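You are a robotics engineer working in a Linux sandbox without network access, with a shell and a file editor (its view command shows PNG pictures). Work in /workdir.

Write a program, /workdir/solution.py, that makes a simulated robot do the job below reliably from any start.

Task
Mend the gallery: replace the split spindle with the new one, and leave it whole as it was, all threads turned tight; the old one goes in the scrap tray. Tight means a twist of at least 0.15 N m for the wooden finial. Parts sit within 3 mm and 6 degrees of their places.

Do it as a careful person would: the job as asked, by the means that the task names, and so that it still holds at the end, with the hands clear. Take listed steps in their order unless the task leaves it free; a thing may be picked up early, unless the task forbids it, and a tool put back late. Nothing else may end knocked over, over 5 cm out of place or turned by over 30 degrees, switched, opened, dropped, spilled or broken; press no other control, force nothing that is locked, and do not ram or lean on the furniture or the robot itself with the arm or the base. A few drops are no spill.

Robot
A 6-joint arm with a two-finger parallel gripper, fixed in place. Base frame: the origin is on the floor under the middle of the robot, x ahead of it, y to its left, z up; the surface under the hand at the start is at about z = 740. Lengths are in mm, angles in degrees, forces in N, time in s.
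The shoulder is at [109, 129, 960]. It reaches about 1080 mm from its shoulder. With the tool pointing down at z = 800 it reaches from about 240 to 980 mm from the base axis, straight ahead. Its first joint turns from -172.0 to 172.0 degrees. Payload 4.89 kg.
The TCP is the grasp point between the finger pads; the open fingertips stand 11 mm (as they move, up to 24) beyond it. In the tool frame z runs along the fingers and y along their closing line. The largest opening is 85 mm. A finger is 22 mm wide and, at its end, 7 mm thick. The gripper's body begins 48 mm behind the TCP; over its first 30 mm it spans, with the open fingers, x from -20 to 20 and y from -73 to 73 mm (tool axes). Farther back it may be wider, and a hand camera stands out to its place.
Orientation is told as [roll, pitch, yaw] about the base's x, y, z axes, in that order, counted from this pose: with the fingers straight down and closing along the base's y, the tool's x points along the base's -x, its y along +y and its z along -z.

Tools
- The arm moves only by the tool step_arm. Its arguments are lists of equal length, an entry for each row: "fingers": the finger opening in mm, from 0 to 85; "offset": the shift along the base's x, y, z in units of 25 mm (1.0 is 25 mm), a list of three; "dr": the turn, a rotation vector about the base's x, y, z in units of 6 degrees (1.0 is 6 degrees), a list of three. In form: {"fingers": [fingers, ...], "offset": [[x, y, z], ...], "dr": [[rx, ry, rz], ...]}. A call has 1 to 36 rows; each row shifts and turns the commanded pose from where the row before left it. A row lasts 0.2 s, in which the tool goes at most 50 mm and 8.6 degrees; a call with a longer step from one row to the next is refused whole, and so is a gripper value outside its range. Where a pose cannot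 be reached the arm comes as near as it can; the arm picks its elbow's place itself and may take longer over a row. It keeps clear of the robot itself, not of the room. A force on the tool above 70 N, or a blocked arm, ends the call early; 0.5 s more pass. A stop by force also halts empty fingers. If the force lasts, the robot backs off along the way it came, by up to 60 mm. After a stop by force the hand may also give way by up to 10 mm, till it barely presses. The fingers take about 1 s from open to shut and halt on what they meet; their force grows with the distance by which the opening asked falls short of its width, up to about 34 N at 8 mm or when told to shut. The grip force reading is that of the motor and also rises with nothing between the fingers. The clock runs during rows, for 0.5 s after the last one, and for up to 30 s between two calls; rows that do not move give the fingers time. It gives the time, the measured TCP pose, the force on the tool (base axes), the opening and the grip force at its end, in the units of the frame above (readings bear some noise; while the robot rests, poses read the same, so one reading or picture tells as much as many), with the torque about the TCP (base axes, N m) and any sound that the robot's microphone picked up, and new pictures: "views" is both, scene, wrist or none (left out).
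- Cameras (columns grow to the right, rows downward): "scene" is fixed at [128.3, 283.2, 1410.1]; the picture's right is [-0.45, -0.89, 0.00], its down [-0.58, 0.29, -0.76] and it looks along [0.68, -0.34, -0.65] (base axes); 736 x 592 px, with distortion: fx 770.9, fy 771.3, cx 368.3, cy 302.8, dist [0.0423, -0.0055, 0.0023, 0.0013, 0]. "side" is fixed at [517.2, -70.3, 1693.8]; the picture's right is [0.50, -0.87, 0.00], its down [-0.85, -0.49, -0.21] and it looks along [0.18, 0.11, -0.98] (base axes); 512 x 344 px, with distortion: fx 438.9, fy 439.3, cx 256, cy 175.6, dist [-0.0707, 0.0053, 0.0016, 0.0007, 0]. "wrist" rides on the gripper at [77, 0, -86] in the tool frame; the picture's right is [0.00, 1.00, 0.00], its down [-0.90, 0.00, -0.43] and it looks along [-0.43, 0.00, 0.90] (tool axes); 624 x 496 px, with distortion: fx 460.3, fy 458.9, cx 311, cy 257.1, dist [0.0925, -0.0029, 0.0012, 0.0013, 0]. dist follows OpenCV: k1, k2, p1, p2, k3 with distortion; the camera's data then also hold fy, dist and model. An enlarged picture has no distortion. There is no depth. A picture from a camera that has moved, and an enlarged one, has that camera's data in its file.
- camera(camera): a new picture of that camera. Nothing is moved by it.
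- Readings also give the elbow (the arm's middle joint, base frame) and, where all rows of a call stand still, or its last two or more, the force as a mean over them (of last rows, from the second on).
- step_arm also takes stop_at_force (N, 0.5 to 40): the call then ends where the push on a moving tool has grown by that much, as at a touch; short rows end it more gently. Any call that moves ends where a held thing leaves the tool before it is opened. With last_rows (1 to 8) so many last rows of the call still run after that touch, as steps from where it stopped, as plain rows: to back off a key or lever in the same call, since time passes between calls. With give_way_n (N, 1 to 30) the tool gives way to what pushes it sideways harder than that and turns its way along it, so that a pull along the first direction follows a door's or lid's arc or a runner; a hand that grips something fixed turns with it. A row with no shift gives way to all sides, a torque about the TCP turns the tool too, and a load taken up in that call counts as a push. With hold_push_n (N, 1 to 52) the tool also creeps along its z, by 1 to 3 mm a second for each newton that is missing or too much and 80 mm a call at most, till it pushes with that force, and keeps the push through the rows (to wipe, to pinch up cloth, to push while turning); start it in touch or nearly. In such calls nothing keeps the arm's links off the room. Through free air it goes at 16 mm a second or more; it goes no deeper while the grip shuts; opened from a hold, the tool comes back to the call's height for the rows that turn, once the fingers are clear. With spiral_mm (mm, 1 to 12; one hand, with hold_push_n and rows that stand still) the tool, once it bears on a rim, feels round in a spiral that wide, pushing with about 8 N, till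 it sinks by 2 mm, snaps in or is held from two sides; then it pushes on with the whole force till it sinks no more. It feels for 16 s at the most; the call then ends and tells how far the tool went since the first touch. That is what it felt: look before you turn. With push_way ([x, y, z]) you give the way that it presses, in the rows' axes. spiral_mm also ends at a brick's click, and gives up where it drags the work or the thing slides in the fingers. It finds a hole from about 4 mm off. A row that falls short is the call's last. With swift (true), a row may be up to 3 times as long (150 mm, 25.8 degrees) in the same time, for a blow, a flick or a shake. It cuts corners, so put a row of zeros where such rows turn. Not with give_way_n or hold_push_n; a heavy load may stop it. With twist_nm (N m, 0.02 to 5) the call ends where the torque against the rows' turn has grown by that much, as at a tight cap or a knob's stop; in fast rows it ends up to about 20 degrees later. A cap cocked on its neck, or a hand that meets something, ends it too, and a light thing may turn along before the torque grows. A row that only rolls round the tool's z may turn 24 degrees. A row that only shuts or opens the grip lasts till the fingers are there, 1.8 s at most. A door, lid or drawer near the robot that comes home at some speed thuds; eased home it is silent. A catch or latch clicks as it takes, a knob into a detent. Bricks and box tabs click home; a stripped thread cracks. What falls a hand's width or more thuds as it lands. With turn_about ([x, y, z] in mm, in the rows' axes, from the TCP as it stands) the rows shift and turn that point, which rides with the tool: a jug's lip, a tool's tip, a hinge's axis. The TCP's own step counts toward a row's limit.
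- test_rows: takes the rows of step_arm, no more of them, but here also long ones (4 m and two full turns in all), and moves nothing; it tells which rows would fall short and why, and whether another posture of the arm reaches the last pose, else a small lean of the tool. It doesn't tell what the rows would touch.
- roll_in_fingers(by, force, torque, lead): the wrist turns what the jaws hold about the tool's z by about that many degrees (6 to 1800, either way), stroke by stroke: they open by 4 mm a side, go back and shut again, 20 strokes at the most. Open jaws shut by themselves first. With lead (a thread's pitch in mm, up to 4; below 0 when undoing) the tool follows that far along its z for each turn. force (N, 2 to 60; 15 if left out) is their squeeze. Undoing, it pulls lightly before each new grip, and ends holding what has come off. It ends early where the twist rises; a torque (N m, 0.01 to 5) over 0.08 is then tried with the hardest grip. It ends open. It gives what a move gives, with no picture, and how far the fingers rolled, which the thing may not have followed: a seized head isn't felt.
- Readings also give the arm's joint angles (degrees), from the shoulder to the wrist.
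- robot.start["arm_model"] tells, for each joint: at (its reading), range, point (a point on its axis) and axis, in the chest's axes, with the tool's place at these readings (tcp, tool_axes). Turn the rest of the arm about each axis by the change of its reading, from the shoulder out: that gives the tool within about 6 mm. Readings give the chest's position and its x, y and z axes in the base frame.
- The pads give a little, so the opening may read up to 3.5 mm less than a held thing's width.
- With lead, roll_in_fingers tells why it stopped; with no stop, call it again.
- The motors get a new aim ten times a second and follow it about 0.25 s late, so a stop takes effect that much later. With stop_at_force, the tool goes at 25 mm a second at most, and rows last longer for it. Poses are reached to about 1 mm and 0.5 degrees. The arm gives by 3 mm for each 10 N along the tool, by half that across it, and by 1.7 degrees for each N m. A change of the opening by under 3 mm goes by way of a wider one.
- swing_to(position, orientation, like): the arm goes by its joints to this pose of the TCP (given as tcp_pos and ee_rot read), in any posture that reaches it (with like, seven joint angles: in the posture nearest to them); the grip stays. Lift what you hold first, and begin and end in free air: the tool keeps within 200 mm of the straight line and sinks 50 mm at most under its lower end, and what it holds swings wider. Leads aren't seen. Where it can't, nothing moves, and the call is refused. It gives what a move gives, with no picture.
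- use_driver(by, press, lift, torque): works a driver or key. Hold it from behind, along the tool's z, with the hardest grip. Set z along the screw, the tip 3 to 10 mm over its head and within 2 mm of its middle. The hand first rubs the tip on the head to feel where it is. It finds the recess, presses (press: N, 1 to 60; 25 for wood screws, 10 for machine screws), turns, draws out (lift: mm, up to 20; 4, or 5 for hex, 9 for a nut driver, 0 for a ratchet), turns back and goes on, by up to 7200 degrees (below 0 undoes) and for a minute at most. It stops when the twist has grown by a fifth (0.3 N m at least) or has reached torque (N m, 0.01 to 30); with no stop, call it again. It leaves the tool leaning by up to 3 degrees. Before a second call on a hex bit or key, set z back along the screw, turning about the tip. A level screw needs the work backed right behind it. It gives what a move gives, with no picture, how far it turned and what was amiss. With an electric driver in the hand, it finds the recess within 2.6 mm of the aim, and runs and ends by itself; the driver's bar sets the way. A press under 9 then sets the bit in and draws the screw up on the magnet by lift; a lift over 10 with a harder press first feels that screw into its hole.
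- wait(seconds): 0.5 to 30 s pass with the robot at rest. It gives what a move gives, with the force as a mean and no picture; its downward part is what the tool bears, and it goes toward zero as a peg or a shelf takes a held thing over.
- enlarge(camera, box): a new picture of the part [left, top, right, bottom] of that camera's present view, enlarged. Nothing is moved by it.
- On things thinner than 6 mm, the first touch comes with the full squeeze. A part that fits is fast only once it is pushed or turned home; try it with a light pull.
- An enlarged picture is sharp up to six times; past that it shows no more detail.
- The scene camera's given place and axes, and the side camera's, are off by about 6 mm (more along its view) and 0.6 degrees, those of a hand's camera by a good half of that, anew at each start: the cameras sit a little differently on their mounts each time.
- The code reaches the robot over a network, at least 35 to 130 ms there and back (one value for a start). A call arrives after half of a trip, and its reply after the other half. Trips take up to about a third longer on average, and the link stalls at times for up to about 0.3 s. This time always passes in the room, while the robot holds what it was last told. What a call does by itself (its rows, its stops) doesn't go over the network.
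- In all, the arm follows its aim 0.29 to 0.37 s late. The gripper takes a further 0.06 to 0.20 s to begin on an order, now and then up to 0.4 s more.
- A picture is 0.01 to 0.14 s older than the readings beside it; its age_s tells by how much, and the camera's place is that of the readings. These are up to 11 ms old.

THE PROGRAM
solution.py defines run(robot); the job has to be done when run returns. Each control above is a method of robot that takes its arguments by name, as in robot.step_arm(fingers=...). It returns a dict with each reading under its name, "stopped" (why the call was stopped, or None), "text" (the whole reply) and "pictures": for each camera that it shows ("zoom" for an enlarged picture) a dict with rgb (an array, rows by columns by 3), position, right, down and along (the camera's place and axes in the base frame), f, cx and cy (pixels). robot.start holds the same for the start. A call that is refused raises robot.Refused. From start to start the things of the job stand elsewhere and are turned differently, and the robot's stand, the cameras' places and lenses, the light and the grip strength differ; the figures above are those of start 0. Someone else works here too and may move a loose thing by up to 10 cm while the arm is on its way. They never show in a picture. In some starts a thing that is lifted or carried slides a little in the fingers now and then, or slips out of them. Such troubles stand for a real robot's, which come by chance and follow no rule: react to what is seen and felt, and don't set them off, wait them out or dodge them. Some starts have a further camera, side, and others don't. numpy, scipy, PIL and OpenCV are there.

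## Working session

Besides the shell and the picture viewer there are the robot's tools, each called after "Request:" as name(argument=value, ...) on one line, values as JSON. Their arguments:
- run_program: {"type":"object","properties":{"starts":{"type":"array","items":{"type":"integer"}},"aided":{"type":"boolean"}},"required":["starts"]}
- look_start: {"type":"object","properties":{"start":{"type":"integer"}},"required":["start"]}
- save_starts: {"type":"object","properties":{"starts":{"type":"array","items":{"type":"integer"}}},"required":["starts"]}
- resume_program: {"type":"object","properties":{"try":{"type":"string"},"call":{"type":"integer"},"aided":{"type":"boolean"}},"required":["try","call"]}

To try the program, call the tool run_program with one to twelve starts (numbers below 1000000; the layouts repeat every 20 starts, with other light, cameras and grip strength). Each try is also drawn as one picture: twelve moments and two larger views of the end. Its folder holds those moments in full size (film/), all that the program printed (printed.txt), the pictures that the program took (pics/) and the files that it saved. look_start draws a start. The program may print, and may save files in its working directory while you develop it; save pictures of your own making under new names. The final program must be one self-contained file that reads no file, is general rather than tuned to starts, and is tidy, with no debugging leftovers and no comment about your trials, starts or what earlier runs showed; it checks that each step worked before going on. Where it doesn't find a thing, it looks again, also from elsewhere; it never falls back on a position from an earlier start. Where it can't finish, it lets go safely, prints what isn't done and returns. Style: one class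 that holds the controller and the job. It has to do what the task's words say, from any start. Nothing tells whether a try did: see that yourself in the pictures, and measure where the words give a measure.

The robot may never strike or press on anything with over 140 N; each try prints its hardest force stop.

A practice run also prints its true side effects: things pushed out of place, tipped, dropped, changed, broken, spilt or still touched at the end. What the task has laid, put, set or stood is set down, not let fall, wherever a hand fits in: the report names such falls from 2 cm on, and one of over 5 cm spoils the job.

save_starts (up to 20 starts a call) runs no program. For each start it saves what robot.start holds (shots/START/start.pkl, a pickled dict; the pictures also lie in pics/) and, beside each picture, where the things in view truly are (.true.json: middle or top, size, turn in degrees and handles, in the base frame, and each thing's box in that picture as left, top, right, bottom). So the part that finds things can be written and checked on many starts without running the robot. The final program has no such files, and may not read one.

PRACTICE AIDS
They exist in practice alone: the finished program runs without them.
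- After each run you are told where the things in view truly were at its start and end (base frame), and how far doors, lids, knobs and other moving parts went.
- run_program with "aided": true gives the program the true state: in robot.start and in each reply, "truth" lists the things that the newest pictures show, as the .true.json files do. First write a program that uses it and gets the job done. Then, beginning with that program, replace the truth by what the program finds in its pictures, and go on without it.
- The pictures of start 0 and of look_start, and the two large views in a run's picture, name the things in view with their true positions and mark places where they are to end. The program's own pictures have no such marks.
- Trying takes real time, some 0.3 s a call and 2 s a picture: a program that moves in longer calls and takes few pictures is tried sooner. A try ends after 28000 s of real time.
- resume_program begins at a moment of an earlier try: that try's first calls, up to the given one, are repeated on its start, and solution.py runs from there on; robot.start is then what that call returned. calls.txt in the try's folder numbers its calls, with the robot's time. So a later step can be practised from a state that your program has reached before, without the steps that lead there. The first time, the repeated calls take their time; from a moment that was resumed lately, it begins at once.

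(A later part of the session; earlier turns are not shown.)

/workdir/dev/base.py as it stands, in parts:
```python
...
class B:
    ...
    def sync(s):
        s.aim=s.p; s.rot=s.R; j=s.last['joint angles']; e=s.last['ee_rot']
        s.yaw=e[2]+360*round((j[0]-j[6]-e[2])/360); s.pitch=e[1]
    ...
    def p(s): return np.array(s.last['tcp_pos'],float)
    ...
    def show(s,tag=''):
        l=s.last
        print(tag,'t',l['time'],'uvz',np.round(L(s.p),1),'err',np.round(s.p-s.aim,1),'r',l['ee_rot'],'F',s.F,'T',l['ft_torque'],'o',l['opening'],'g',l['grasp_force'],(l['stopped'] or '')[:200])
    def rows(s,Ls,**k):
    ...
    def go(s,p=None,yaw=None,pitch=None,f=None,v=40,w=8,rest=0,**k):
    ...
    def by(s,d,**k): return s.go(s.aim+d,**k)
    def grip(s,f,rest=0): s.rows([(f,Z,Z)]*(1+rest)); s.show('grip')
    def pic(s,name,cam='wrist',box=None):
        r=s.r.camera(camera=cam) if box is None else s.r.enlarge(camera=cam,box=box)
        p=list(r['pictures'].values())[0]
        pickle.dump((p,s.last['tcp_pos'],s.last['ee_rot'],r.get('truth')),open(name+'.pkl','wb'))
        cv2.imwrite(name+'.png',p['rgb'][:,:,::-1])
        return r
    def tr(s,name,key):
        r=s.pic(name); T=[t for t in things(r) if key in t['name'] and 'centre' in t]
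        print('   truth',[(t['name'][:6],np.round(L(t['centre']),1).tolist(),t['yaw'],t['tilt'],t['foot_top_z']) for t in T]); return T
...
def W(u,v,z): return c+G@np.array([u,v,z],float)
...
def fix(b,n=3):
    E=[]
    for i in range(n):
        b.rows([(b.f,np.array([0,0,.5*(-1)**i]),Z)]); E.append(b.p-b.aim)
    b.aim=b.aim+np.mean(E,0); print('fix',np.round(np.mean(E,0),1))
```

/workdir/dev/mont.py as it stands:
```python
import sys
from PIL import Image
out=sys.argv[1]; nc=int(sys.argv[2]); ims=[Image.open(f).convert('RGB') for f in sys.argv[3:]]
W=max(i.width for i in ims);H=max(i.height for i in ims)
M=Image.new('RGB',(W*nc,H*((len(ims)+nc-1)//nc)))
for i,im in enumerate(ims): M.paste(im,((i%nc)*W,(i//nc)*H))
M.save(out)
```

Request:
resume_program(try="008_start0", call=179, aided=true)

```text
start 0: the program ran to its end; ended at 345 s after 43 calls; force stops 0; side effects: ga rail is still touched; picture: runs/009_start0/film.png
truly, at the start (base frame, mm): spindle middle [639.0, 146.0, 803.0], turned -45.0 degrees; spindle middle [491.0, 124.0, 794.0], turned -45.0 degrees; spindle middle [689.0, 95.0, 803.0], turned -45.0 degrees; spindle middle [715.0, 70.0, 803.0], turned -45.0 degrees; spindle middle [740.0, 45.0, 803.0], turned -45.0 degrees; gallery hand rail middle [689.0, 95.0, 848.0], turned -45.0 degrees; wooden finial middle [612.0, 173.0, 875.0], turned -45.0 degrees; wooden finial middle [767.0, 18.0, 875.0], turned -45.0 degrees; split spindle middle [664.0, 121.0, 803.0], turned -45.0 degrees; scrap tray top [810.0, -124.0, 744.0], turned -45.0 degrees; scrap tray middle [810.0, -124.0, 753.0], turned -45.0 degrees
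truly, at the end (base frame, mm): spindle middle [639.0, 146.0, 803.0], turned -45.0 degrees; spindle middle [664.0, 121.0, 803.0], turned -45.0 degrees; spindle middle [689.0, 95.0, 803.0], turned -45.0 degrees; spindle middle [715.0, 70.0, 803.0], turned -45.0 degrees; spindle middle [740.0, 45.0, 803.0], turned -45.0 degrees; gallery hand rail middle [690.0, 94.0, 868.0], turned -45.0 degrees; wooden finial middle [548.0, 12.0, 760.0], turned -135.0 degrees; wooden finial middle [618.0, -59.0, 760.0], turned -120.0 degrees; split spindle middle [817.0, -120.0, 751.0], turned -48.0 degrees; scrap tray top [810.0, -124.0, 744.0], turned -45.0 degrees; gallery leaflet middle [913.0, 178.0, 873.0], turned -60.0 degrees; scrap tray middle [810.0, -124.0, 753.0], turned -45.0 degrees
.1 903.9] err [0.4 0.5 0. ] r [-0.3, 0.4, -44.9] F [0.7 0.5 0.5] T [-0.04, 0.01, -0.03] o 35.8 g 0.1 
   truth [('spindl', [-71.4, 0.1, 803.0], -45.0, 0, [757.0, 849.0]), ('spindl', [-36.0, 0.1, 803.0], -45.0, 0, [757.0, 849.0]), ('spindl', [0.0, -0.6, 803.0], -45.0, 0, [757.0, 849.0]), ('spindl', [36.1, 0.1, 803.0], -45.0, 0, [757.0, 849.0]), ('spindl', [71.4, 0.1, 803.0], -45.0, 0, [757.0, 849.0]), ('split ', [242.6, -62.1, 751.0], -48.0, 91, [741.0, 761.0])]
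go t 322.7 uvz [ 18.5 -90.9 930.2] err [-1.6  0.4  0.2] r [0.0, 0.4, -44.9] F [-0.5  0.5 -0.1] T [0.03, 0.04, 0.0] o 45.5 g 0.1 
   truth [('galler', [20.5, -89.0, 747.0], -45.0, 0, [740.0, 754.0])]
go t 324.5 uvz [ 19.  -90.9 801.1] err [-2.4 -0.2  1.1] r [-0.2, 0.4, -44.9] F [-0.2  0.5 -0.2] T [-0.05, 0.02, -0.03] o 45.5 g 0.1 
fix [-1.2  0.2  0.4]
go t 330.1 uvz [ 19.7 -88.2 765.2] err [-0.   1.1  0.2] r [-0.2, 0.4, -44.9] F [-1.   0.2  0.1] T [-0.02, -0.02, -0.01] o 45.5 g 0.1 
grip t 332.1 uvz [ 19.8 -88.3 765.4] err [-0.   1.   0.4] r [-0.2, 0.4, -44.9] F [-0.15 -0.16  0.18] T [-0.02, -0.01, 0.03] o 26.0 g 33.8 
go t 333.8 uvz [ 21.7 -87.8 784.8] err [ 1.7 -0.  -0.2] r [-0.2, 0.4, -44.9] F [ 0.5  0.1 -0.6] T [0.04, 0.0, 0.0] o 26.0 g 33.7 
go t 335.8 uvz [ 21.  -88.  902.8] err [ 1.   0.4 -2.2] r [-0.2, 0.4, -44.9] F [ 0.2 -0.7 -1. ] T [0.0, 0.0, -0.03] o 26.0 g 33.8 
   truth [('galler', [21.2, -88.3, 885.0], -45.0, 0, [877.0, 892.0])]
go t 337.7 uvz [-5.000e-01  1.400e+00  9.036e+02] err [ 0.6  1.3 -1.4] r [-0.2, 0.4, -44.9] F [ 0.4 -0.2 -0.9] T [-0.02, 0.0, 0.03] o 26.0 g 33.8 
go t 339.4 uvz [4.000e-01 9.000e-01 8.925e+02] err [ 0.9  0.3 -0.5] r [-0.1, 0.4, -44.9] F [ 0.2  0.1 -0.1] T [-0.01, -0.02, -0.02] o 26.0 g 33.4 
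   truth [('galler', [0.0, 0.8, 874.0], -45.0, 0, [867.0, 881.0])]
go t 341.1 uvz [1.700e+00 2.000e-01 8.932e+02] err [ 0.9 -0.2  0.2] r [-0.2, 0.4, -44.9] F [ 0.06  0.03 -0.75] T [0.0, -0.01, -0.01] o 26.0 g 34.2 
   truth [('galler', [2.1, 0.1, 875.0], -45.0, 0, [868.0, 882.0])]
go t 343.5 uvz [1.400e+00 3.000e-01 8.861e+02] err [0. 0. 0.] r [-0.2, 0.4, -44.9] F [-0.2  0.1 -0.3] T [0.02, 0.0, 0.0] o 26.0 g 33.5 stopped in row 8: the force on the tool changed by as much as was asked; the commanded pose now lies on the row's line, as far along as the tool got
   truth [('galler', [0.7, 0.1, 868.0], -45.0, 0, [861.0, 875.0])]
go t 345.2 uvz [ 1.600e+00 -1.000e-01  8.863e+02] err [-0.1 -0.5  0.2] r [-0.1, 0.4, -44.8] F [-1.91  2.51  0.9 ] T [0.0, -0.01, 0.04] o 26.0 g 34.5
```

```bash
cd /workdir; cut -c1-230 runs/009_start0/printed.txt | head -44; cd runs/009_start0;  python3 ../../dev/mont.py /workdir/m.png 3 n2.png n4.png n5.png r0.png r4.png r5.png; tail -5 calls.txt
```

```text
 t 293.6 uvz [-160.1 -121.7  893. ] err [0. 0. 0.] r [-0.5, -0.5, -45.0] F [-0.1  0.2  0.6] T [0.02, -0.01, 0.01] o 39.7 g 0.1 
go t 295.0 uvz [-160.8 -119.1  881.5] err [0.1 1.2 1.5] r [0.3, 0.3, -45.0] F [-0.6  0.4 -0.3] T [0.02, 0.03, -0.01] o 39.7 g 0.0 
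fix [-0.9  1.4  2.1]
go t 301.9 uvz [-159.1 -121.   834.8] err [-0.1 -1.3 -1.2] r [0.3, 0.3, -45.0] F [-0.2  0.4 -0.3] T [-0.02, 0.02, -0.02] o 39.7 g 0.0 
grip t 303.9 uvz [-159.2 -121.   834.9] err [-0.1 -1.2 -1.1] r [0.3, 0.3, -45.0] F [-0.02 -0.04 -0.22] T [0.0, -0.04, 0.0] o 12.7 g 33.8 
go t 305.9 uvz [-158.2 -120.6  855.4] err [ 0.9 -1.7 -0.6] r [0.3, 0.3, -45.0] F [-0.1 -0.6  0. ] T [0.0, -0.01, -0.01] o 12.7 g 34.1 
go t 307.2 uvz [-158.4 -118.8  946.7] err [ 2.  -0.2  1.7] r [0.3, 0.3, -45.0] F [ 0.7  0.  -0.4] T [-0.02, 0.02, 0.02] o 12.7 g 33.9 
   truth [('spindl', [-71.4, 0.1, 803.0], -45.0, 0, [757.0, 849.0]), ('spindl', [-159.1, -118.7, 906.0], -45.0, 1, [859.0, 952.0]), ('spindl', [0.0, -0.6, 803.0], -45.0, 0, [757.0, 849.0]), ('spindl', [36.1, 0.1, 803.0], -45.0, 0,
go t 309.1 uvz [-3.46e+01  4.00e-01  9.47e+02] err [ 1.3 -0.7  2. ] r [0.3, 0.3, -45.0] F [ 0.7  0.8 -0.2] T [-0.02, 0.0, 0.01] o 12.7 g 33.6 
go t 311.1 uvz [-3.700e+01  4.000e-01  8.658e+02] err [-0.4  1.   0.8] r [0.3, 0.2, -45.0] F [-0.7 -0.2 -0.7] T [-0.03, -0.01, 0.01] o 12.7 g 33.6 
   truth [('spindl', [-71.4, 0.1, 803.0], -45.0, 0, [757.0, 849.0]), ('spindl', [-37.5, 0.1, 825.0], -45.0, 1, [779.0, 871.0]), ('spindl', [0.0, -0.6, 803.0], -45.0, 0, [757.0, 849.0]), ('spindl', [36.1, 0.1, 803.0], -45.0, 0, [75
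go t 312.8 uvz [-34.6   0.  860.8] err [-0.4 -0.7  0.8] r [0.3, 0.3, -45.0] F [ 0.16 -0.04  0.09] T [-0.01, 0.0, 0.0] o 12.7 g 34.1 
go t 314.7 uvz [-3.420e+01  5.000e-01  8.551e+02] err [0. 0. 0.] r [0.2, 0.3, -45.0] F [ 0.4  0.5 -1. ] T [0.0, 0.02, 0.04] o 12.7 g 33.9 stopped in row 6: the force on the tool changed by as much as was asked; the commanded pose 
   truth [('spindl', [-71.4, 0.1, 803.0], -45.0, 0, [757.0, 849.0]), ('spindl', [-35.3, 0.8, 814.0], -45.0, 0, [768.0, 860.0]), ('spindl', [0.0, -0.6, 803.0], -45.0, 0, [757.0, 849.0]), ('spindl', [36.1, 0.1, 803.0], -45.0, 0, [75
   TEXT ['the tool went since the first touch: [0.0, -0.1, -10.8]', 'stopped in row 5: it sank and bears again, or is held from two sides; the commanded pose is now the measured one']
spiral t 317.8 uvz [-3.340e+01  5.000e-01  8.439e+02] err [0. 0. 0.] r [-0.3, 0.4, -44.9] F [-1.46 -0.13  4.43] T [0.0, 0.0, 0.03] o 12.7 g 34.1 stopped in row 5: it sank and bears again, or is held from two sides; the commanded p
   truth [('spindl', [-71.4, 0.1, 803.0], -45.0, 0, [757.0, 849.0]), ('spindl', [-34.6, 0.1, 803.0], -45.0, 1, [757.0, 849.0]), ('spindl', [0.0, -0.6, 803.0], -45.0, 0, [757.0, 849.0]), ('spindl', [36.1, 0.1, 803.0], -45.0, 0, [75
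grip t 319.5 uvz [-3.34e+01  5.00e-01  8.44e+02] err [0.  0.  0.1] r [-0.3, 0.4, -44.9] F [-0.01 -0.2   0.53] T [-0.01, 0.01, 0.0] o 35.8 g 0.1 
go t 321.2 uvz [-33.4   1.1 903.9] err [0.4 0.5 0. ] r [-0.3, 0.4, -44.9] F [0.7 0.5 0.5] T [-0.04, 0.01, -0.03] o 35.8 g 0.1 
   truth [('spindl', [-71.4, 0.1, 803.0], -45.0, 0, [757.0, 849.0]), ('spindl', [-36.0, 0.1, 803.0], -45.0, 0, [757.0, 849.0]), ('spindl', [0.0, -0.6, 803.0], -45.0, 0, [757.0, 849.0]), ('spindl', [36.1, 0.1, 803.0], -45.0, 0, [75
go t 322.7 uvz [ 18.5 -90.9 930.2] err [-1.6  0.4  0.2] r [0.0, 0.4, -44.9] F [-0.5  0.5 -0.1] T [0.03, 0.04, 0.0] o 45.5 g 0.1 
   truth [('galler', [20.5, -89.0, 747.0], -45.0, 0, [740.0, 754.0])]
go t 324.5 uvz [ 19.  -90.9 801.1] err [-2.4 -0.2  1.1] r [-0.2, 0.4, -44.9] F [-0.2  0.5 -0.2] T [-0.05, 0.02, -0.03] o 45.5 g 0.1 
fix [-1.2  0.2  0.4]
go t 330.1 uvz [ 19.7 -88.2 765.2] err [-0.   1.1  0.2] r [-0.2, 0.4, -44.9] F [-1.   0.2  0.1] T [-0.02, -0.02, -0.01] o 45.5 g 0.1 
grip t 332.1 uvz [ 19.8 -88.3 765.4] err [-0.   1.   0.4] r [-0.2, 0.4, -44.9] F [-0.15 -0.16  0.18] T [-0.02, -0.01, 0.03] o 26.0 g 33.8 
go t 333.8 uvz [ 21.7 -87.8 784.8] err [ 1.7 -0.  -0.2] r [-0.2, 0.4, -44.9] F [ 0.5  0.1 -0.6] T [0.04, 0.0, 0.0] o 26.0 g 33.7 
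go t 335.8 uvz [ 21.  -88.  902.8] err [ 1.   0.4 -2.2] r [-0.2, 0.4, -44.9] F [ 0.2 -0.7 -1. ] T [0.0, 0.0, -0.03] o 26.0 g 33.8 
   truth [('galler', [21.2, -88.3, 885.0], -45.0, 0, [877.0, 892.0])]
go t 337.7 uvz [-5.000e-01  1.400e+00  9.036e+02] err [ 0.6  1.3 -1.4] r [-0.2, 0.4, -44.9] F [ 0.4 -0.2 -0.9] T [-0.02, 0.0, 0.03] o 26.0 g 33.8 
go t 339.4 uvz [4.000e-01 9.000e-01 8.925e+02] err [ 0.9  0.3 -0.5] r [-0.1, 0.4, -44.9] F [ 0.2  0.1 -0.1] T [-0.01, -0.02, -0.02] o 26.0 g 33.4 
   truth [('galler', [0.0, 0.8, 874.0], -45.0, 0, [867.0, 881.0])]
go t 341.1 uvz [1.700e+00 2.000e-01 8.932e+02] err [ 0.9 -0.2  0.2] r [-0.2, 0.4, -44.9] F [ 0.06  0.03 -0.75] T [0.0, -0.01, -0.01] o 26.0 g 34.2 
   truth [('galler', [2.1, 0.1, 875.0], -45.0, 0, [868.0, 882.0])]
go t 343.5 uvz [1.400e+00 3.000e-01 8.861e+02] err [0. 0. 0.] r [-0.2, 0.4, -44.9] F [-0.2  0.1 -0.3] T [0.02, 0.0, 0.0] o 26.0 g 33.5 stopped in row 8: the force on the tool changed by as much as was asked; the commanded pose now
   truth [('galler', [0.7, 0.1, 868.0], -45.0, 0, [861.0, 875.0])]
go t 345.2 uvz [ 1.600e+00 -1.000e-01  8.863e+02] err [-0.1 -0.5  0.2] r [-0.1, 0.4, -44.8] F [-1.91  2.51  0.9 ] T [0.0, -0.01, 0.04] o 26.0 g 34.5 
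218 341.1 s step_arm
219 341.3 s camera
220 343.5 s step_arm
221 343.6 s camera
222 345.2 s step_arm
```

View /workdir/m.png

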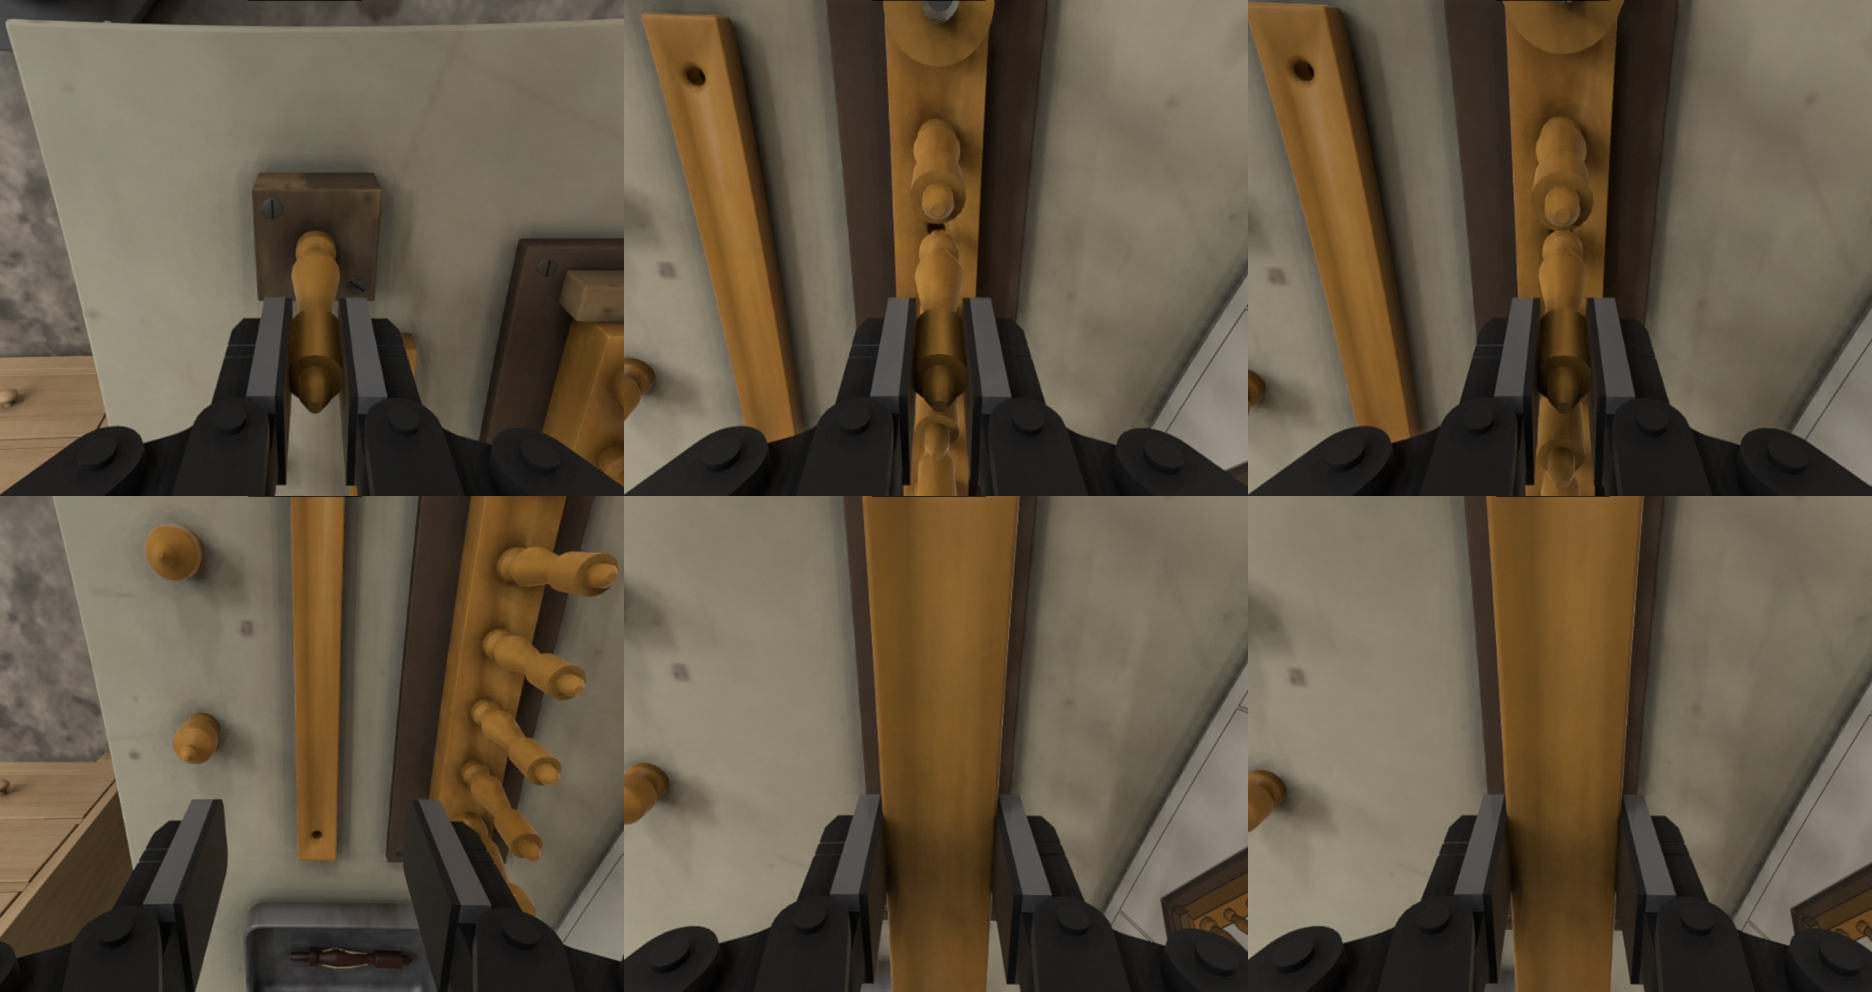

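```bash
cd /workdir; cat > dev/e9.py <<'E'
def run(robot):
    b=B(robot); b.show()
    for i in range(3):
        b.rows([(0,Z,Z)]*5,hold_push_n=8,spiral_mm=3); b.show('spiral'); b.tr('r6','rail')
        if b.p[2]<867: break
    b.grip(45); b.by([0,0,70],v=15); b.tr('r7','rail')
    for u,pu,off in ((-110,-40,[1,0.5,0]),(110,60,[0,0,0])):
        b.go(W(pu,-160,940),Y+90,0,f=45); b.go(W(pu,-160,820)); T=b.tr('f0','finial')
        q=min((np.array(t['centre'],float) for t in T),key=lambda q:np.linalg.norm(q-b.p))
        b.go([q[0],q[1],790],v=5); fix(b,3); b.go([q[0],q[1],769],v=6); b.grip(0,2); b.pic('f1')
        b.go([q[0],q[1],930],v=30); b.go(W(u,0,930),v=30); 
        j=b.last['joint angles']
        b.go(yaw=j[0]+150,w=24)
        b.go(W(u,0,897),v=5);T=b.tr('f2','finial'); 
        b.by(off,v=1)
        b.by([0,0,-12],v=1.5,stop_at_force=4); b.tr('f3','finial')
        b.rows([(0,Z,Z)]*5,hold_push_n=6,spiral_mm=3); b.show('spiral'); b.tr('f4','finial')
        y0=b.yaw
        for k in range(3):
            b.rows([(0,Z,np.array([0,0,-20.]))]*5,hold_push_n=5); b.show('turn'); b.tr('f5','finial')
        b.by([0,0,3],rest=3); b.tr('f6','finial'); b.by([0,0,-2],rest=2)
        for k in range(8):
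            z=b.p[2]
            if z<885.3: break
            b.grip(34); b.go(W(u,0,z),y0,w=24); b.grip(0); b.go(yaw=y0-300,w=24,twist_nm=0.1); b.tr('f7','finial')
        b.grip(34); b.go(W(u,0,b.p[2]),y0-150,w=24)
        r=robot.roll_in_fingers(by=720,force=20,torque=0.22,lead=1.0); b.last=r; print(r['text']); b.sync(); b.f=36; b.tr('f8','finial')
        b.by([0,0,50],v=15)
E
cat dev/base.py dev/e9.py > solution.py
```

```text
(no output)
```

Request:
resume_program(try="009_start0", call=222, aided=true)

```text
start 0: the program ran to its end; ended at 578 s after 88 calls; force stops 0; side effects: none; picture: runs/010_start0/film.png
truly, at the start (base frame, mm): spindle middle [639.0, 146.0, 803.0], turned -45.0 degrees; spindle middle [491.0, 124.0, 794.0], turned -45.0 degrees; spindle middle [689.0, 95.0, 803.0], turned -45.0 degrees; spindle middle [715.0, 70.0, 803.0], turned -45.0 degrees; spindle middle [740.0, 45.0, 803.0], turned -45.0 degrees; gallery hand rail middle [689.0, 95.0, 848.0], turned -45.0 degrees; wooden finial middle [612.0, 173.0, 875.0], turned -45.0 degrees; wooden finial middle [767.0, 18.0, 875.0], turned -45.0 degrees; split spindle middle [664.0, 121.0, 803.0], turned -45.0 degrees; scrap tray top [810.0, -124.0, 744.0], turned -45.0 degrees; scrap tray middle [810.0, -124.0, 753.0], turned -45.0 degrees
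truly, at the end (base frame, mm): spindle middle [638.0, 146.0, 803.0], turned -45.0 degrees; spindle middle [664.0, 121.0, 803.0], turned -45.0 degrees; spindle middle [689.0, 95.0, 803.0], turned -45.0 degrees; spindle middle [715.0, 70.0, 803.0], turned -45.0 degrees; spindle middle [740.0, 44.0, 803.0], turned -45.0 degrees; gallery hand rail middle [689.0, 95.0, 848.0], turned -45.0 degrees; wooden finial middle [612.0, 173.0, 877.0], turned 151.0 degrees; wooden finial middle [767.0, 18.0, 878.0], turned 95.0 degrees; split spindle middle [817.0, -120.0, 751.0], turned -48.0 degrees; scrap tray top [810.0, -124.0, 744.0], turned -45.0 degrees; gallery leaflet middle [913.0, 178.0, 873.0], turned -60.0 degrees; scrap tray middle [810.0, -124.0, 753.0], turned -45.0 degrees
oden', [-109.6, 0.1, 877.0], 151.0, 0, [856.0, 897.0]), ('wooden', [109.6, 0.1, 881.0], 135.0, 0, [860.0, 901.0])]
   TEXT []
turn t 508.1 uvz [ 1.099e+02 -2.000e-01  8.886e+02] err [0. 0. 0.] r [-0.2, 0.0, -159.8] F [-0.5  0.3  3.9] T [-0.03, 0.05, 0.03] o 22.8 g 34.0 
   truth [('wooden', [-109.6, 0.1, 877.0], 151.0, 0, [856.0, 897.0]), ('wooden', [109.6, 0.1, 881.0], 36.0, 0, [860.0, 901.0])]
go t 509.9 uvz [ 1.099e+02 -2.000e-01  8.886e+02] err [ 0.  0. -3.] r [-0.2, 0.0, -159.8] F [ 0.14  0.57 -0.19] T [0.02, -0.02, -0.08] o 22.8 g 34.4 
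   truth [('wooden', [-109.6, 0.1, 877.0], 151.0, 0, [856.0, 897.0]), ('wooden', [109.6, 0.1, 881.0], 36.0, 0, [860.0, 901.0])]
go t 511.4 uvz [ 1.099e+02 -2.000e-01  8.886e+02] err [ 0.  0. -1.] r [-0.2, 0.0, -159.8] F [-0.59  0.21  3.75] T [0.0, 0.01, -0.01] o 22.8 g 34.1 
grip t 513.5 uvz [ 1.099e+02 -2.000e-01  8.886e+02] err [ 0.  0. -1.] r [-0.2, 0.0, -159.8] F [ 0.29 -0.47  0.29] T [0.0, 0.02, -0.01] o 33.8 g 0.1 
go t 516.9 uvz [1.093e+02 2.000e-01 8.855e+02] err [-0.3  0.6 -3.1] r [0.4, 0.0, 140.3] F [-0.2  0.3 -0.6] T [0.0, 0.01, 0.05] o 33.8 g 0.0 
grip t 518.4 uvz [ 1.093e+02 -1.000e-01  8.855e+02] err [-0.5  0.4 -3.1] r [-0.1, -0.1, 140.2] F [-0.42 -0.22 -0.16] T [-0.03, 0.0, 0.01] o 22.9 g 34.0 
go t 521.8 uvz [ 1.098e+02 -4.000e-01  8.844e+02] err [-0.4 -0.2 -4.2] r [-0.1, -0.2, -159.8] F [-4.1  1.4  1.3] T [-0.02, -0.06, 0.04] o 22.9 g 34.4 
   truth [('wooden', [-109.6, 0.1, 877.0], 151.0, 0, [856.0, 897.0]), ('wooden', [109.6, 0.1, 880.0], 96.0, 0, [859.0, 900.0])]
grip t 523.1 uvz [ 1.102e+02 -2.000e-01  8.852e+02] err [-0.  -0.3 -3.4] r [0.3, 0.2, -159.9] F [-0.85  0.11 -0.29] T [-0.04, 0.0, 0.01] o 34.6 g 0.0 
go t 525.2 uvz [109.1   0.  882.3] err [-0.6  0.6 -2.9] r [0.2, -0.1, -9.6] F [ 0.5 -0.7 -0.3] T [-0.01, 0.0, 0.01] o 34.6 g 0.0 
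time: 575.8
tcp_pos: [766.7, 17.7, 881.1]
ee_rot: [0.6, -0.3, -9.7]
force: [-0.3, 0.1, -0.2]
mean force: [-0.01, 0.03, -0.09]
ft_torque: [0.0, 0.02, 0.01]
opening: 34.6
grasp_force: 0.1
joint angles: [-9.7, 35.4, 0.0, 82.5, 118.3, 89.4, 0.0]
elbow: [302.6, -34.5, 1309.0]
chest position: [0.1, -0.0, 960.0]
chest axes: [[1.0, 0.0, 0.0], [0.0, 1.0, 0.0], [0.0, 0.0, 1.0]]
fingers rolled: 720.0
strokes: 6
   truth [('wooden', [-109.6, 0.1, 877.0], 151.0, 0, [856.0, 897.0]), ('wooden', [109.6, 0.1, 878.0], 95.0, 0, [857.0, 898.0])]
go t 577.5 uvz [1.096e+02 1.000e-01 9.295e+02] err [ 0.3  0.4 -1.6] r [0.0, -0.1, -9.7] F [ 0.2 -0.1 -0.5] T [0.0, 0.02, 0.0] o 36.7 g 0.0
```

```bash
cd /workdir; sed -e 's/; the commanded.*//' runs/010_start0/printed.txt | cut -c1-215 | grep -v -E '^(elbow|chest|joint)' | head -62
```

```text
 t 345.9 uvz [1.000e+00 2.000e-01 8.841e+02] err [0. 0. 0.] r [-0.2, 0.2, -45.0] F [-0.56  0.15 -0.82] T [-0.02, 0.03, 0.01] o 25.9 g 34.0 
   TEXT ['the tool went since the first touch: [-1.4, -0.1, -0.1]', 'stopped in row 5: it sank and bears again, or is held from two sides
spiral t 353.6 uvz [-1.000e-01 -8.000e-01  8.651e+02] err [0. 0. 0.] r [0.4, 0.2, -45.0] F [-0.96  0.62  5.88] T [0.05, 0.04, 0.0] o 25.9 g 33.5 stopped in row 5: it sank and bears again, or is held from two sides
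   truth [('galler', [0.0, -0.6, 848.0], -45.0, 0, [841.0, 855.0])]
grip t 355.2 uvz [-1.000e-01 -8.000e-01  8.651e+02] err [0. 0. 0.] r [0.4, 0.2, -45.0] F [ 0.4  -0.29 -0.1 ] T [0.0, -0.01, -0.02] o 45.4 g 0.1 
go t 356.9 uvz [-3.000e-01 -6.000e-01  9.349e+02] err [ 0.   0.2 -0.2] r [-0.1, 0.0, -45.0] F [ 0.9 -0.6  0.2] T [-0.01, 0.03, -0.03] o 45.4 g 0.0 
   truth [('galler', [0.0, -0.6, 848.0], -45.0, 0, [841.0, 855.0])]
go t 360.3 uvz [ -41.3 -159.2  939.9] err [-0.3  1.5 -0.1] r [0.1, -0.5, 45.1] F [-0.3 -1.   0.1] T [-0.04, -0.01, -0.02] o 45.4 g 0.0 
go t 361.6 uvz [ -42.7 -161.1  822.6] err [-2.7  1.1  2.6] r [0.2, -0.3, 45.0] F [-0.1 -0.6  0.1] T [0.0, -0.01, -0.01] o 45.4 g 0.1 
   truth [('wooden', [-41.0, -159.0, 760.0], -135.0, 0, [740.0, 781.0]), ('wooden', [58.7, -159.7, 760.0], -120.0, 0, [740.0, 781.0])]
go t 363.9 uvz [ -41.3 -158.4  790.4] err [0.2 0.7 0.4] r [0.1, -0.4, 45.0] F [ 0.3  0.1 -1.3] T [0.02, 0.0, 0.0] o 45.4 g 0.1 
fix [ 0.2  0.6 -0.2]
go t 368.3 uvz [ -41.1 -158.3  769.8] err [0.4 0.6 0.8] r [0.1, -0.4, 45.0] F [-0.1  0.5 -0.3] T [0.0, 0.0, 0.02] o 45.4 g 0.1 
grip t 370.2 uvz [ -41.1 -158.3  769.8] err [0.4 0.6 0.8] r [0.1, -0.4, 45.0] F [ 0.1  -0.24 -0.09] T [0.0, 0.04, 0.0] o 23.5 g 33.9 
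go t 372.3 uvz [ -40.6 -159.3  930.2] err [ 0.1 -0.5  0.2] r [0.2, -0.4, 45.0] F [ 0.6 -0.3  0.3] T [-0.04, -0.01, -0.02] o 23.5 g 33.6 
go t 374.4 uvz [-110.     1.5  930.1] err [1.1 1.1 0.1] r [0.1, -0.4, 45.0] F [-0.5  0.6 -0.3] T [0.01, -0.01, -0.03] o 23.5 g 33.2 
go t 376.1 uvz [-1.099e+02  2.000e-01  9.300e+02] err [0.3 0.1 0. ] r [-0.1, -0.3, 153.9] F [ 0.5 -0.5 -0.5] T [0.04, 0.0, 0.03] o 23.5 g 34.1 
go t 378.3 uvz [-1.089e+02 -3.000e-01  8.962e+02] err [ 0.6 -0.9 -0.8] r [0.0, -0.3, 153.9] F [-0.7 -0.4  0.5] T [0.03, 0.0, 0.01] o 23.5 g 33.4 
   truth [('wooden', [-108.2, 0.1, 887.0], -26.0, 0, [866.0, 908.0]), ('wooden', [58.7, -159.7, 760.0], -120.0, 0, [740.0, 781.0])]
go t 379.6 uvz [-1.089e+02 -2.000e-01  8.965e+02] err [-0.3 -1.4 -0.5] r [-0.1, -0.3, 153.9] F [-0.8 -0.4  0.5] T [0.0, 0.02, 0.04] o 23.5 g 33.7 
go t 381.2 uvz [-108.6    1.1  892.6] err [0. 0. 0.] r [-0.1, -0.2, 153.9] F [0.5 0.7 0.8] T [-0.04, 0.01, 0.0] o 23.5 g 33.3 stopped in row 5: the force on the tool changed by as much as was asked
   truth [('wooden', [-108.2, 1.5, 884.0], -26.0, 0, [863.0, 904.0]), ('wooden', [58.7, -159.7, 760.0], -120.0, 0, [740.0, 781.0])]
   TEXT ['the tool went since the first touch: [-2.2, 0.4, -1.4]', 'stopped in row 5: it sank and bears again, or is held from two sides
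spiral t 389.4 uvz [-1.104e+02 -3.000e-01  8.913e+02] err [0. 0. 0.] r [0.2, 0.1, 153.9] F [-0.25  0.64  5.9 ] T [0.01, 0.02, -0.03] o 23.5 g 33.2 stopped in row 5: it sank and bears again, or is held from two sides
   truth [('wooden', [-109.6, 0.1, 881.0], -28.0, 0, [861.0, 902.0]), ('wooden', [58.7, -159.7, 760.0], -120.0, 0, [740.0, 781.0])]
   TEXT []
turn t 391.3 uvz [-1.101e+02  4.000e-01  8.909e+02] err [0. 0. 0.] r [0.1, 0.0, 54.0] F [4.9 1.  4.3] T [0.02, 0.06, 0.02] o 23.5 g 33.8 
   truth [('wooden', [-109.6, 0.1, 881.0], -128.0, 0, [861.0, 902.0]), ('wooden', [58.7, -159.7, 760.0], -120.0, 0, [740.0, 781.0])]
   TEXT []
turn t 393.2 uvz [-1.094e+02 -2.000e-01  8.908e+02] err [0. 0. 0.] r [0.1, 0.0, -46.0] F [ 2.  -2.6  3.4] T [-0.09, -0.06, 0.06] o 23.5 g 33.6 
   truth [('wooden', [-109.6, 0.1, 881.0], 132.0, 0, [860.0, 901.0]), ('wooden', [58.7, -159.7, 760.0], -120.0, 0, [740.0, 781.0])]
   TEXT []
turn t 395.2 uvz [-1.101e+02 -5.000e-01  8.904e+02] err [0. 0. 0.] r [0.2, 0.1, -146.2] F [-1.2 -1.1  5.5] T [0.01, 0.03, -0.01] o 23.5 g 33.8 
   truth [('wooden', [-109.6, 0.1, 881.0], 32.0, 0, [860.0, 901.0]), ('wooden', [58.7, -159.7, 760.0], -120.0, 0, [740.0, 781.0])]
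go t 396.9 uvz [-1.101e+02 -5.000e-01  8.904e+02] err [ 0.  0. -3.] r [0.2, 0.1, -146.2] F [ 3.56 -1.32 -2.28] T [0.04, -0.01, -0.03] o 23.5 g 33.9 
   truth [('wooden', [-109.6, 0.1, 881.0], 32.0, 0, [860.0, 901.0]), ('wooden', [58.7, -159.7, 760.0], -120.0, 0, [740.0, 781.0])]
go t 398.4 uvz [-1.101e+02 -5.000e-01  8.904e+02] err [ 0.  0. -1.] r [0.2, 0.2, -146.2] F [ 3.02 -1.33  2.1 ] T [0.02, 0.08, 0.04] o 23.5 g 34.2 
grip t 399.6 uvz [-111.2   -1.   889.5] err [-1.1  0.4 -1.9] r [0.2, 0.2, -146.2] F [ 0.66 -0.15  0.48] T [0.04, 0.0, 0.0] o 34.0 g 0.1 
go t 402.9 uvz [-1.097e+02 -1.000e-01  8.874e+02] err [ 0.2 -0.3 -3. ] r [0.2, 0.0, 154.0] F [ 0.1 -0.3 -0.2] T [0.0, 0.01, 0.0] o 34.0 g 0.0 
grip t 404.4 uvz [-1.097e+02  1.000e-01  8.873e+02] err [ 0.4 -0.1 -3.1] r [0.1, 0.0, 153.9] F [0.8  0.7  0.23] T [-0.01, -0.01, 0.0] o 23.5 g 34.2 
go t 407.8 uvz [-1.100e+02  4.000e-01  8.865e+02] err [ 0.3  0.3 -3.9] r [0.2, 0.0, -146.2] F [ 3.9 -1.2 -0.4] T [0.04, -0.01, 0.03] o 23.5 g 33.5 
   truth [('wooden', [-109.6, 0.1, 880.0], 92.0, 0, [859.0, 900.0]), ('wooden', [58.7, -159.7, 760.0], -120.0, 0, [740.0, 781.0])]
grip t 409.7 uvz [-1.099e+02  4.000e-01  8.865e+02] err [ 0.4  0.2 -3.9] r [0.2, 0.0, -146.3] F [-0.03 -0.06 -0.09] T [0.0, -0.02, 0.0] o 34.0 g 0.0 
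go t 413.1 uvz [-1.097e+02 -3.000e-01  8.847e+02] err [-0.  -0.4 -1.8] r [0.3, 0.0, 154.1] F [ 0.2 -0.3  1.1] T [-0.01, -0.04, -0.04] o 34.0 g 0.0 
grip t 414.4 uvz [-1.099e+02  2.000e-01  8.849e+02] err [ 0.3  0.1 -1.6] r [-0.3, 0.0, 154.0] F [0.82 1.9  0.32] T [0.0, -0.01, 0.0] o 23.5 g 33.5 
go t 417.7 uvz [-1.099e+02  2.000e-01  8.844e+02] err [ 0.3  0.1 -2.1] r [-0.2, 0.2, -146.2] F [6.3 2.2 0.1] T [0.04, 0.07, 0.04] o 23.5 g 33.2 
   truth [('wooden', [-109.6, 0.1, 879.0], 151.0, 0, [858.0, 899.0]), ('wooden', [58.7, -159.7, 760.0], -120.0, 0, [740.0, 781.0])]
grip t 419.7 uvz [-1.099e+02  2.000e-01  8.844e+02] err [ 0.3  0.1 -2.1] r [-0.2, 0.1, -146.3] F [ 0.38  0.09 -0.01] T [0.0, 0.0, -0.01] o 34.0 g 0.0 
go t 421.9 uvz [-111.6    0.   882.5] err [-1.1  1.2 -1.9] r [-0.1, 0.1, 3.8] F [ 0.   0.5 -0.2] T [0.0, 0.01, 0.02] o 34.0 g 0.1 
time: 472.8
tcp_pos: [611.7, 173.2, 881.5]
ee_rot: [-0.3, 0.7, 3.9]
force: [0.6, 0.0, -1.2]
mean force: [-0.01, 0.05, -0.14]
ft_torque: [-0.01, -0.01, 0.01]
opening: 35.1
grasp_force: 0.1
fingers rolled: 720.0
strokes: 6
   truth [('wooden', [-109.6, 0.1, 877.0], 151.0, 0, [856.0, 897.0]), ('wooden', [58.7, -159.7, 760.0], -120.0, 0, [740.0, 781.0])]
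go t 474.5 uvz [-1.092e+02 -6.000e-01  9.325e+02] err [ 0.1 -1.   1. ] r [0.2, 0.4, 3.9] F [-0.1  0.8 -0.1] T [-0.04, 0.02, 0.04] o 36.0 g 0.1 
go t 476.4 uvz [  61.4 -160.6  938.1] err [ 0.6 -1.4 -1.9] r [0.4, -0.3, 45.1] F [-0.7 -0.3 -0.2] T [-0.03, 0.03, 0.03] o 44.9 g 0.1 
```

```bash
cd /workdir; tail -1 runs/010_start0/calls.txt; cat > dev/e10.py <<'E'
np.set_printoptions(suppress=True)
def tq(b,n=4):
    T=[]
    for i in range(n):
        b.rows([(b.f,Z,Z)]); T.append(b.last['ft_torque'][2])
    return round(float(np.mean(T)),3)
def run(robot):
    b=B(robot); b.show()
    u=110
    j=b.last['joint angles']; y0=j[0]+150
    b.go(W(u,0,910),y0,0,f=36,v=5,w=24); fix(b,2); b.go(W(u,0,885),v=5)
    for k in range(5):
        b.grip(0); ok=b.go(yaw=y0-300,w=24,twist_nm=0.08); b.tr('f7','finial')
        if not ok: break
        b.grip(34); b.go(W(u,0,885),y0,w=24)
    print('tq',tq(b))
    for k in range(14):
        b.go(yaw=b.yaw-2,w=1); print('tq',tq(b,3)); b.tr('f7','finial')
    b.grip(36); b.by([0,0,50],v=15)
    u=-110
    b.go(W(u,0,935),40,0); b.go(W(u,0,885),v=5)
    r=robot.roll_in_fingers(by=1080,force=20,torque=0.22,lead=1.0); b.last=r; print(r['text']); b.sync(); b.f=36; b.tr('f8','finial')
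    b.grip(0)
    for k in range(8):
        b.go(yaw=b.yaw-1,w=1); print('tq',tq(b,3)); b.tr('f7','finial')
    b.grip(36);b.grip(0)
    for k in range(12):
        b.go(yaw=b.yaw+1.5,w=1); print('tq',tq(b,3)); b.tr('f7','finial')
    b.grip(36); b.by([0,0,50],v=15)
E
cat dev/base.py dev/e10.py > solution.py
```

```text
310 577.5 s step_arm
```

Request:
resume_program(try="010_start0", call=310, aided=true)

```text
start 0: the program crashed; ended at 575 s after 1 calls; force stops 0; side effects: none; picture: runs/011_start0/film.png
truly, at the start (base frame, mm): spindle middle [639.0, 146.0, 803.0], turned -45.0 degrees; spindle middle [491.0, 124.0, 794.0], turned -45.0 degrees; spindle middle [689.0, 95.0, 803.0], turned -45.0 degrees; spindle middle [715.0, 70.0, 803.0], turned -45.0 degrees; spindle middle [740.0, 45.0, 803.0], turned -45.0 degrees; gallery hand rail middle [689.0, 95.0, 848.0], turned -45.0 degrees; wooden finial middle [612.0, 173.0, 875.0], turned -45.0 degrees; wooden finial middle [767.0, 18.0, 875.0], turned -45.0 degrees; split spindle middle [664.0, 121.0, 803.0], turned -45.0 degrees; scrap tray top [810.0, -124.0, 744.0], turned -45.0 degrees; scrap tray middle [810.0, -124.0, 753.0], turned -45.0 degrees
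truly, at the end (base frame, mm): spindle middle [638.0, 146.0, 803.0], turned -45.0 degrees; spindle middle [664.0, 121.0, 803.0], turned -45.0 degrees; spindle middle [689.0, 95.0, 803.0], turned -45.0 degrees; spindle middle [715.0, 70.0, 803.0], turned -45.0 degrees; spindle middle [740.0, 44.0, 803.0], turned -45.0 degrees; gallery hand rail middle [689.0, 95.0, 848.0], turned -45.0 degrees; wooden finial middle [612.0, 173.0, 877.0], turned 155.0 degrees; wooden finial middle [767.0, 18.0, 878.0], turned 95.0 degrees; split spindle middle [817.0, -120.0, 751.0], turned -48.0 degrees; scrap tray top [810.0, -124.0, 744.0], turned -45.0 degrees; gallery leaflet middle [913.0, 178.0, 873.0], turned -60.0 degrees; scrap tray middle [810.0, -124.0, 753.0], turned -45.0 degrees
 t 574.8 uvz [110.2   0.1 930.4] err [0. 0. 0.] r [-1.0, -0.5, -10.8] F [-0.1  0.2  0.6] T [0.02, -0.01, 0.01] o 35.3 g 0.1 
Traceback (most recent call last):
  File "solution.py", line 78, in run
    b.go(W(u,0,910),y0,0,f=36,v=5,w=24); fix(b,2); b.go(W(u,0,885),v=5)
    ~~~~^^^^^^^^^^^^^^^^^^^^^^^^^^^^^^^
  File "solution.py", line 46, in go
    ok=s.rows(Ls+[(s.f,Z,Z)]*rest,**k); s.show('go'); return ok
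  File "solution.py", line 28, in rows
    s.last=s.r.step_arm(fingers=[float(x[0]) for x in a],offset=[(np.array(x[1])/25).tolist() for x in a],dr=[(np.array(x[2])/6).tolist() for x in a],**k)
           ~~~~~~~~~~~~^^^^^^^^^^^^^^^^^^^^^^^^^^^^^^^^^^^^^^^^^^^^^^^^^^^^^^^^^^^^^^^^^^^^^^^^^^^^^^^^^^^^^^^^^^^^^^^^^^^^^^^^^^^^^^^^^^^^^^^^^^^^^^^^^^^
Refused: row 1 steps farther than a row can; nothing moved
```

```bash
cd /workdir; python3 - <<'E'
import re
t=open('runs/011_start0/printed.txt').read().split('\n')
out=[]
for l in t:
    if l.startswith(('elbow','chest','joint')): continue
    if l.startswith('go t'):
        m=re.search(r'r (\[.*?\]).*T (\[.*?\]) o \S+ g \S+(.*)',l); out.append('\n'+m.group(1)+' T'+m.group(2)+m.group(3)[:70])
    elif 'truth' in l: out.append(' '+str(re.findall(r'([\d.]+)\], (-?[\d.]+), \d',l)))
    elif l.startswith('tq'): out.append(' '+l)
    else: out.append('\n'+l[:100])
print(''.join(out))
E
```

```text
 t 574.8 uvz [110.2   0.1 930.4] err [0. 0. 0.] r [-1.0, -0.5, -10.8] F [-0.1  0.2  0.6] T [0.02, -0
Traceback (most recent call last):
  File "solution.py", line 78, in run
    b.go(W(u,0,910),y0,0,f=36,v=5,w=24); fix(b,2); b.go(W(u,0,885),v=5)
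    ~~~~^^^^^^^^^^^^^^^^^^^^^^^^^^^^^^^
  File "solution.py", line 46, in go
    ok=s.rows(Ls+[(s.f,Z,Z)]*rest,**k); s.show('go'); return ok
  File "solution.py", line 28, in rows
    s.last=s.r.step_arm(fingers=[float(x[0]) for x in a],offset=[(np.array(x[1])/25).tolist() for x 
           ~~~~~~~~~~~~^^^^^^^^^^^^^^^^^^^^^^^^^^^^^^^^^^^^^^^^^^^^^^^^^^^^^^^^^^^^^^^^^^^^^^^^^^^^^
Refused: row 1 steps farther than a row can; nothing moved
```

```bash
cd /workdir; sed -i 's/b.go(W(u,0,910),y0,0,f=36,v=5,w=24)/b.go(W(u,0,910),y0,0,f=36,v=5)/; s/b.grip(34); b.go(W(u,0,885),y0,w=24)/b.grip(34); b.go(yaw=y0,w=24)/' dev/e10.py; cat dev/base.py dev/e10.py > solution.py; cat > dev/tq.py <<'E'
import re,sys
t=open(sys.argv[1]).read().split('\n')
out=[]
for l in t:
    if l.startswith(('elbow','chest','joint')): continue
    if l.startswith('go t'):
        m=re.search(r'r (\[.*?\]).*T (\[.*?\]) o \S+ g \S+(.*)',l); out.append('\n'+m.group(1)+' T'+m.group(2)+m.group(3)[:70])
    elif 'truth' in l: out.append(' '+str(re.findall(r'([\d.]+)\], (-?[\d.]+), \d',l)))
    elif l.startswith('tq'): out.append(' '+l)
    else: out.append('\n'+l[:100])
print(''.join(out))
E
```

```text
(no output)
```

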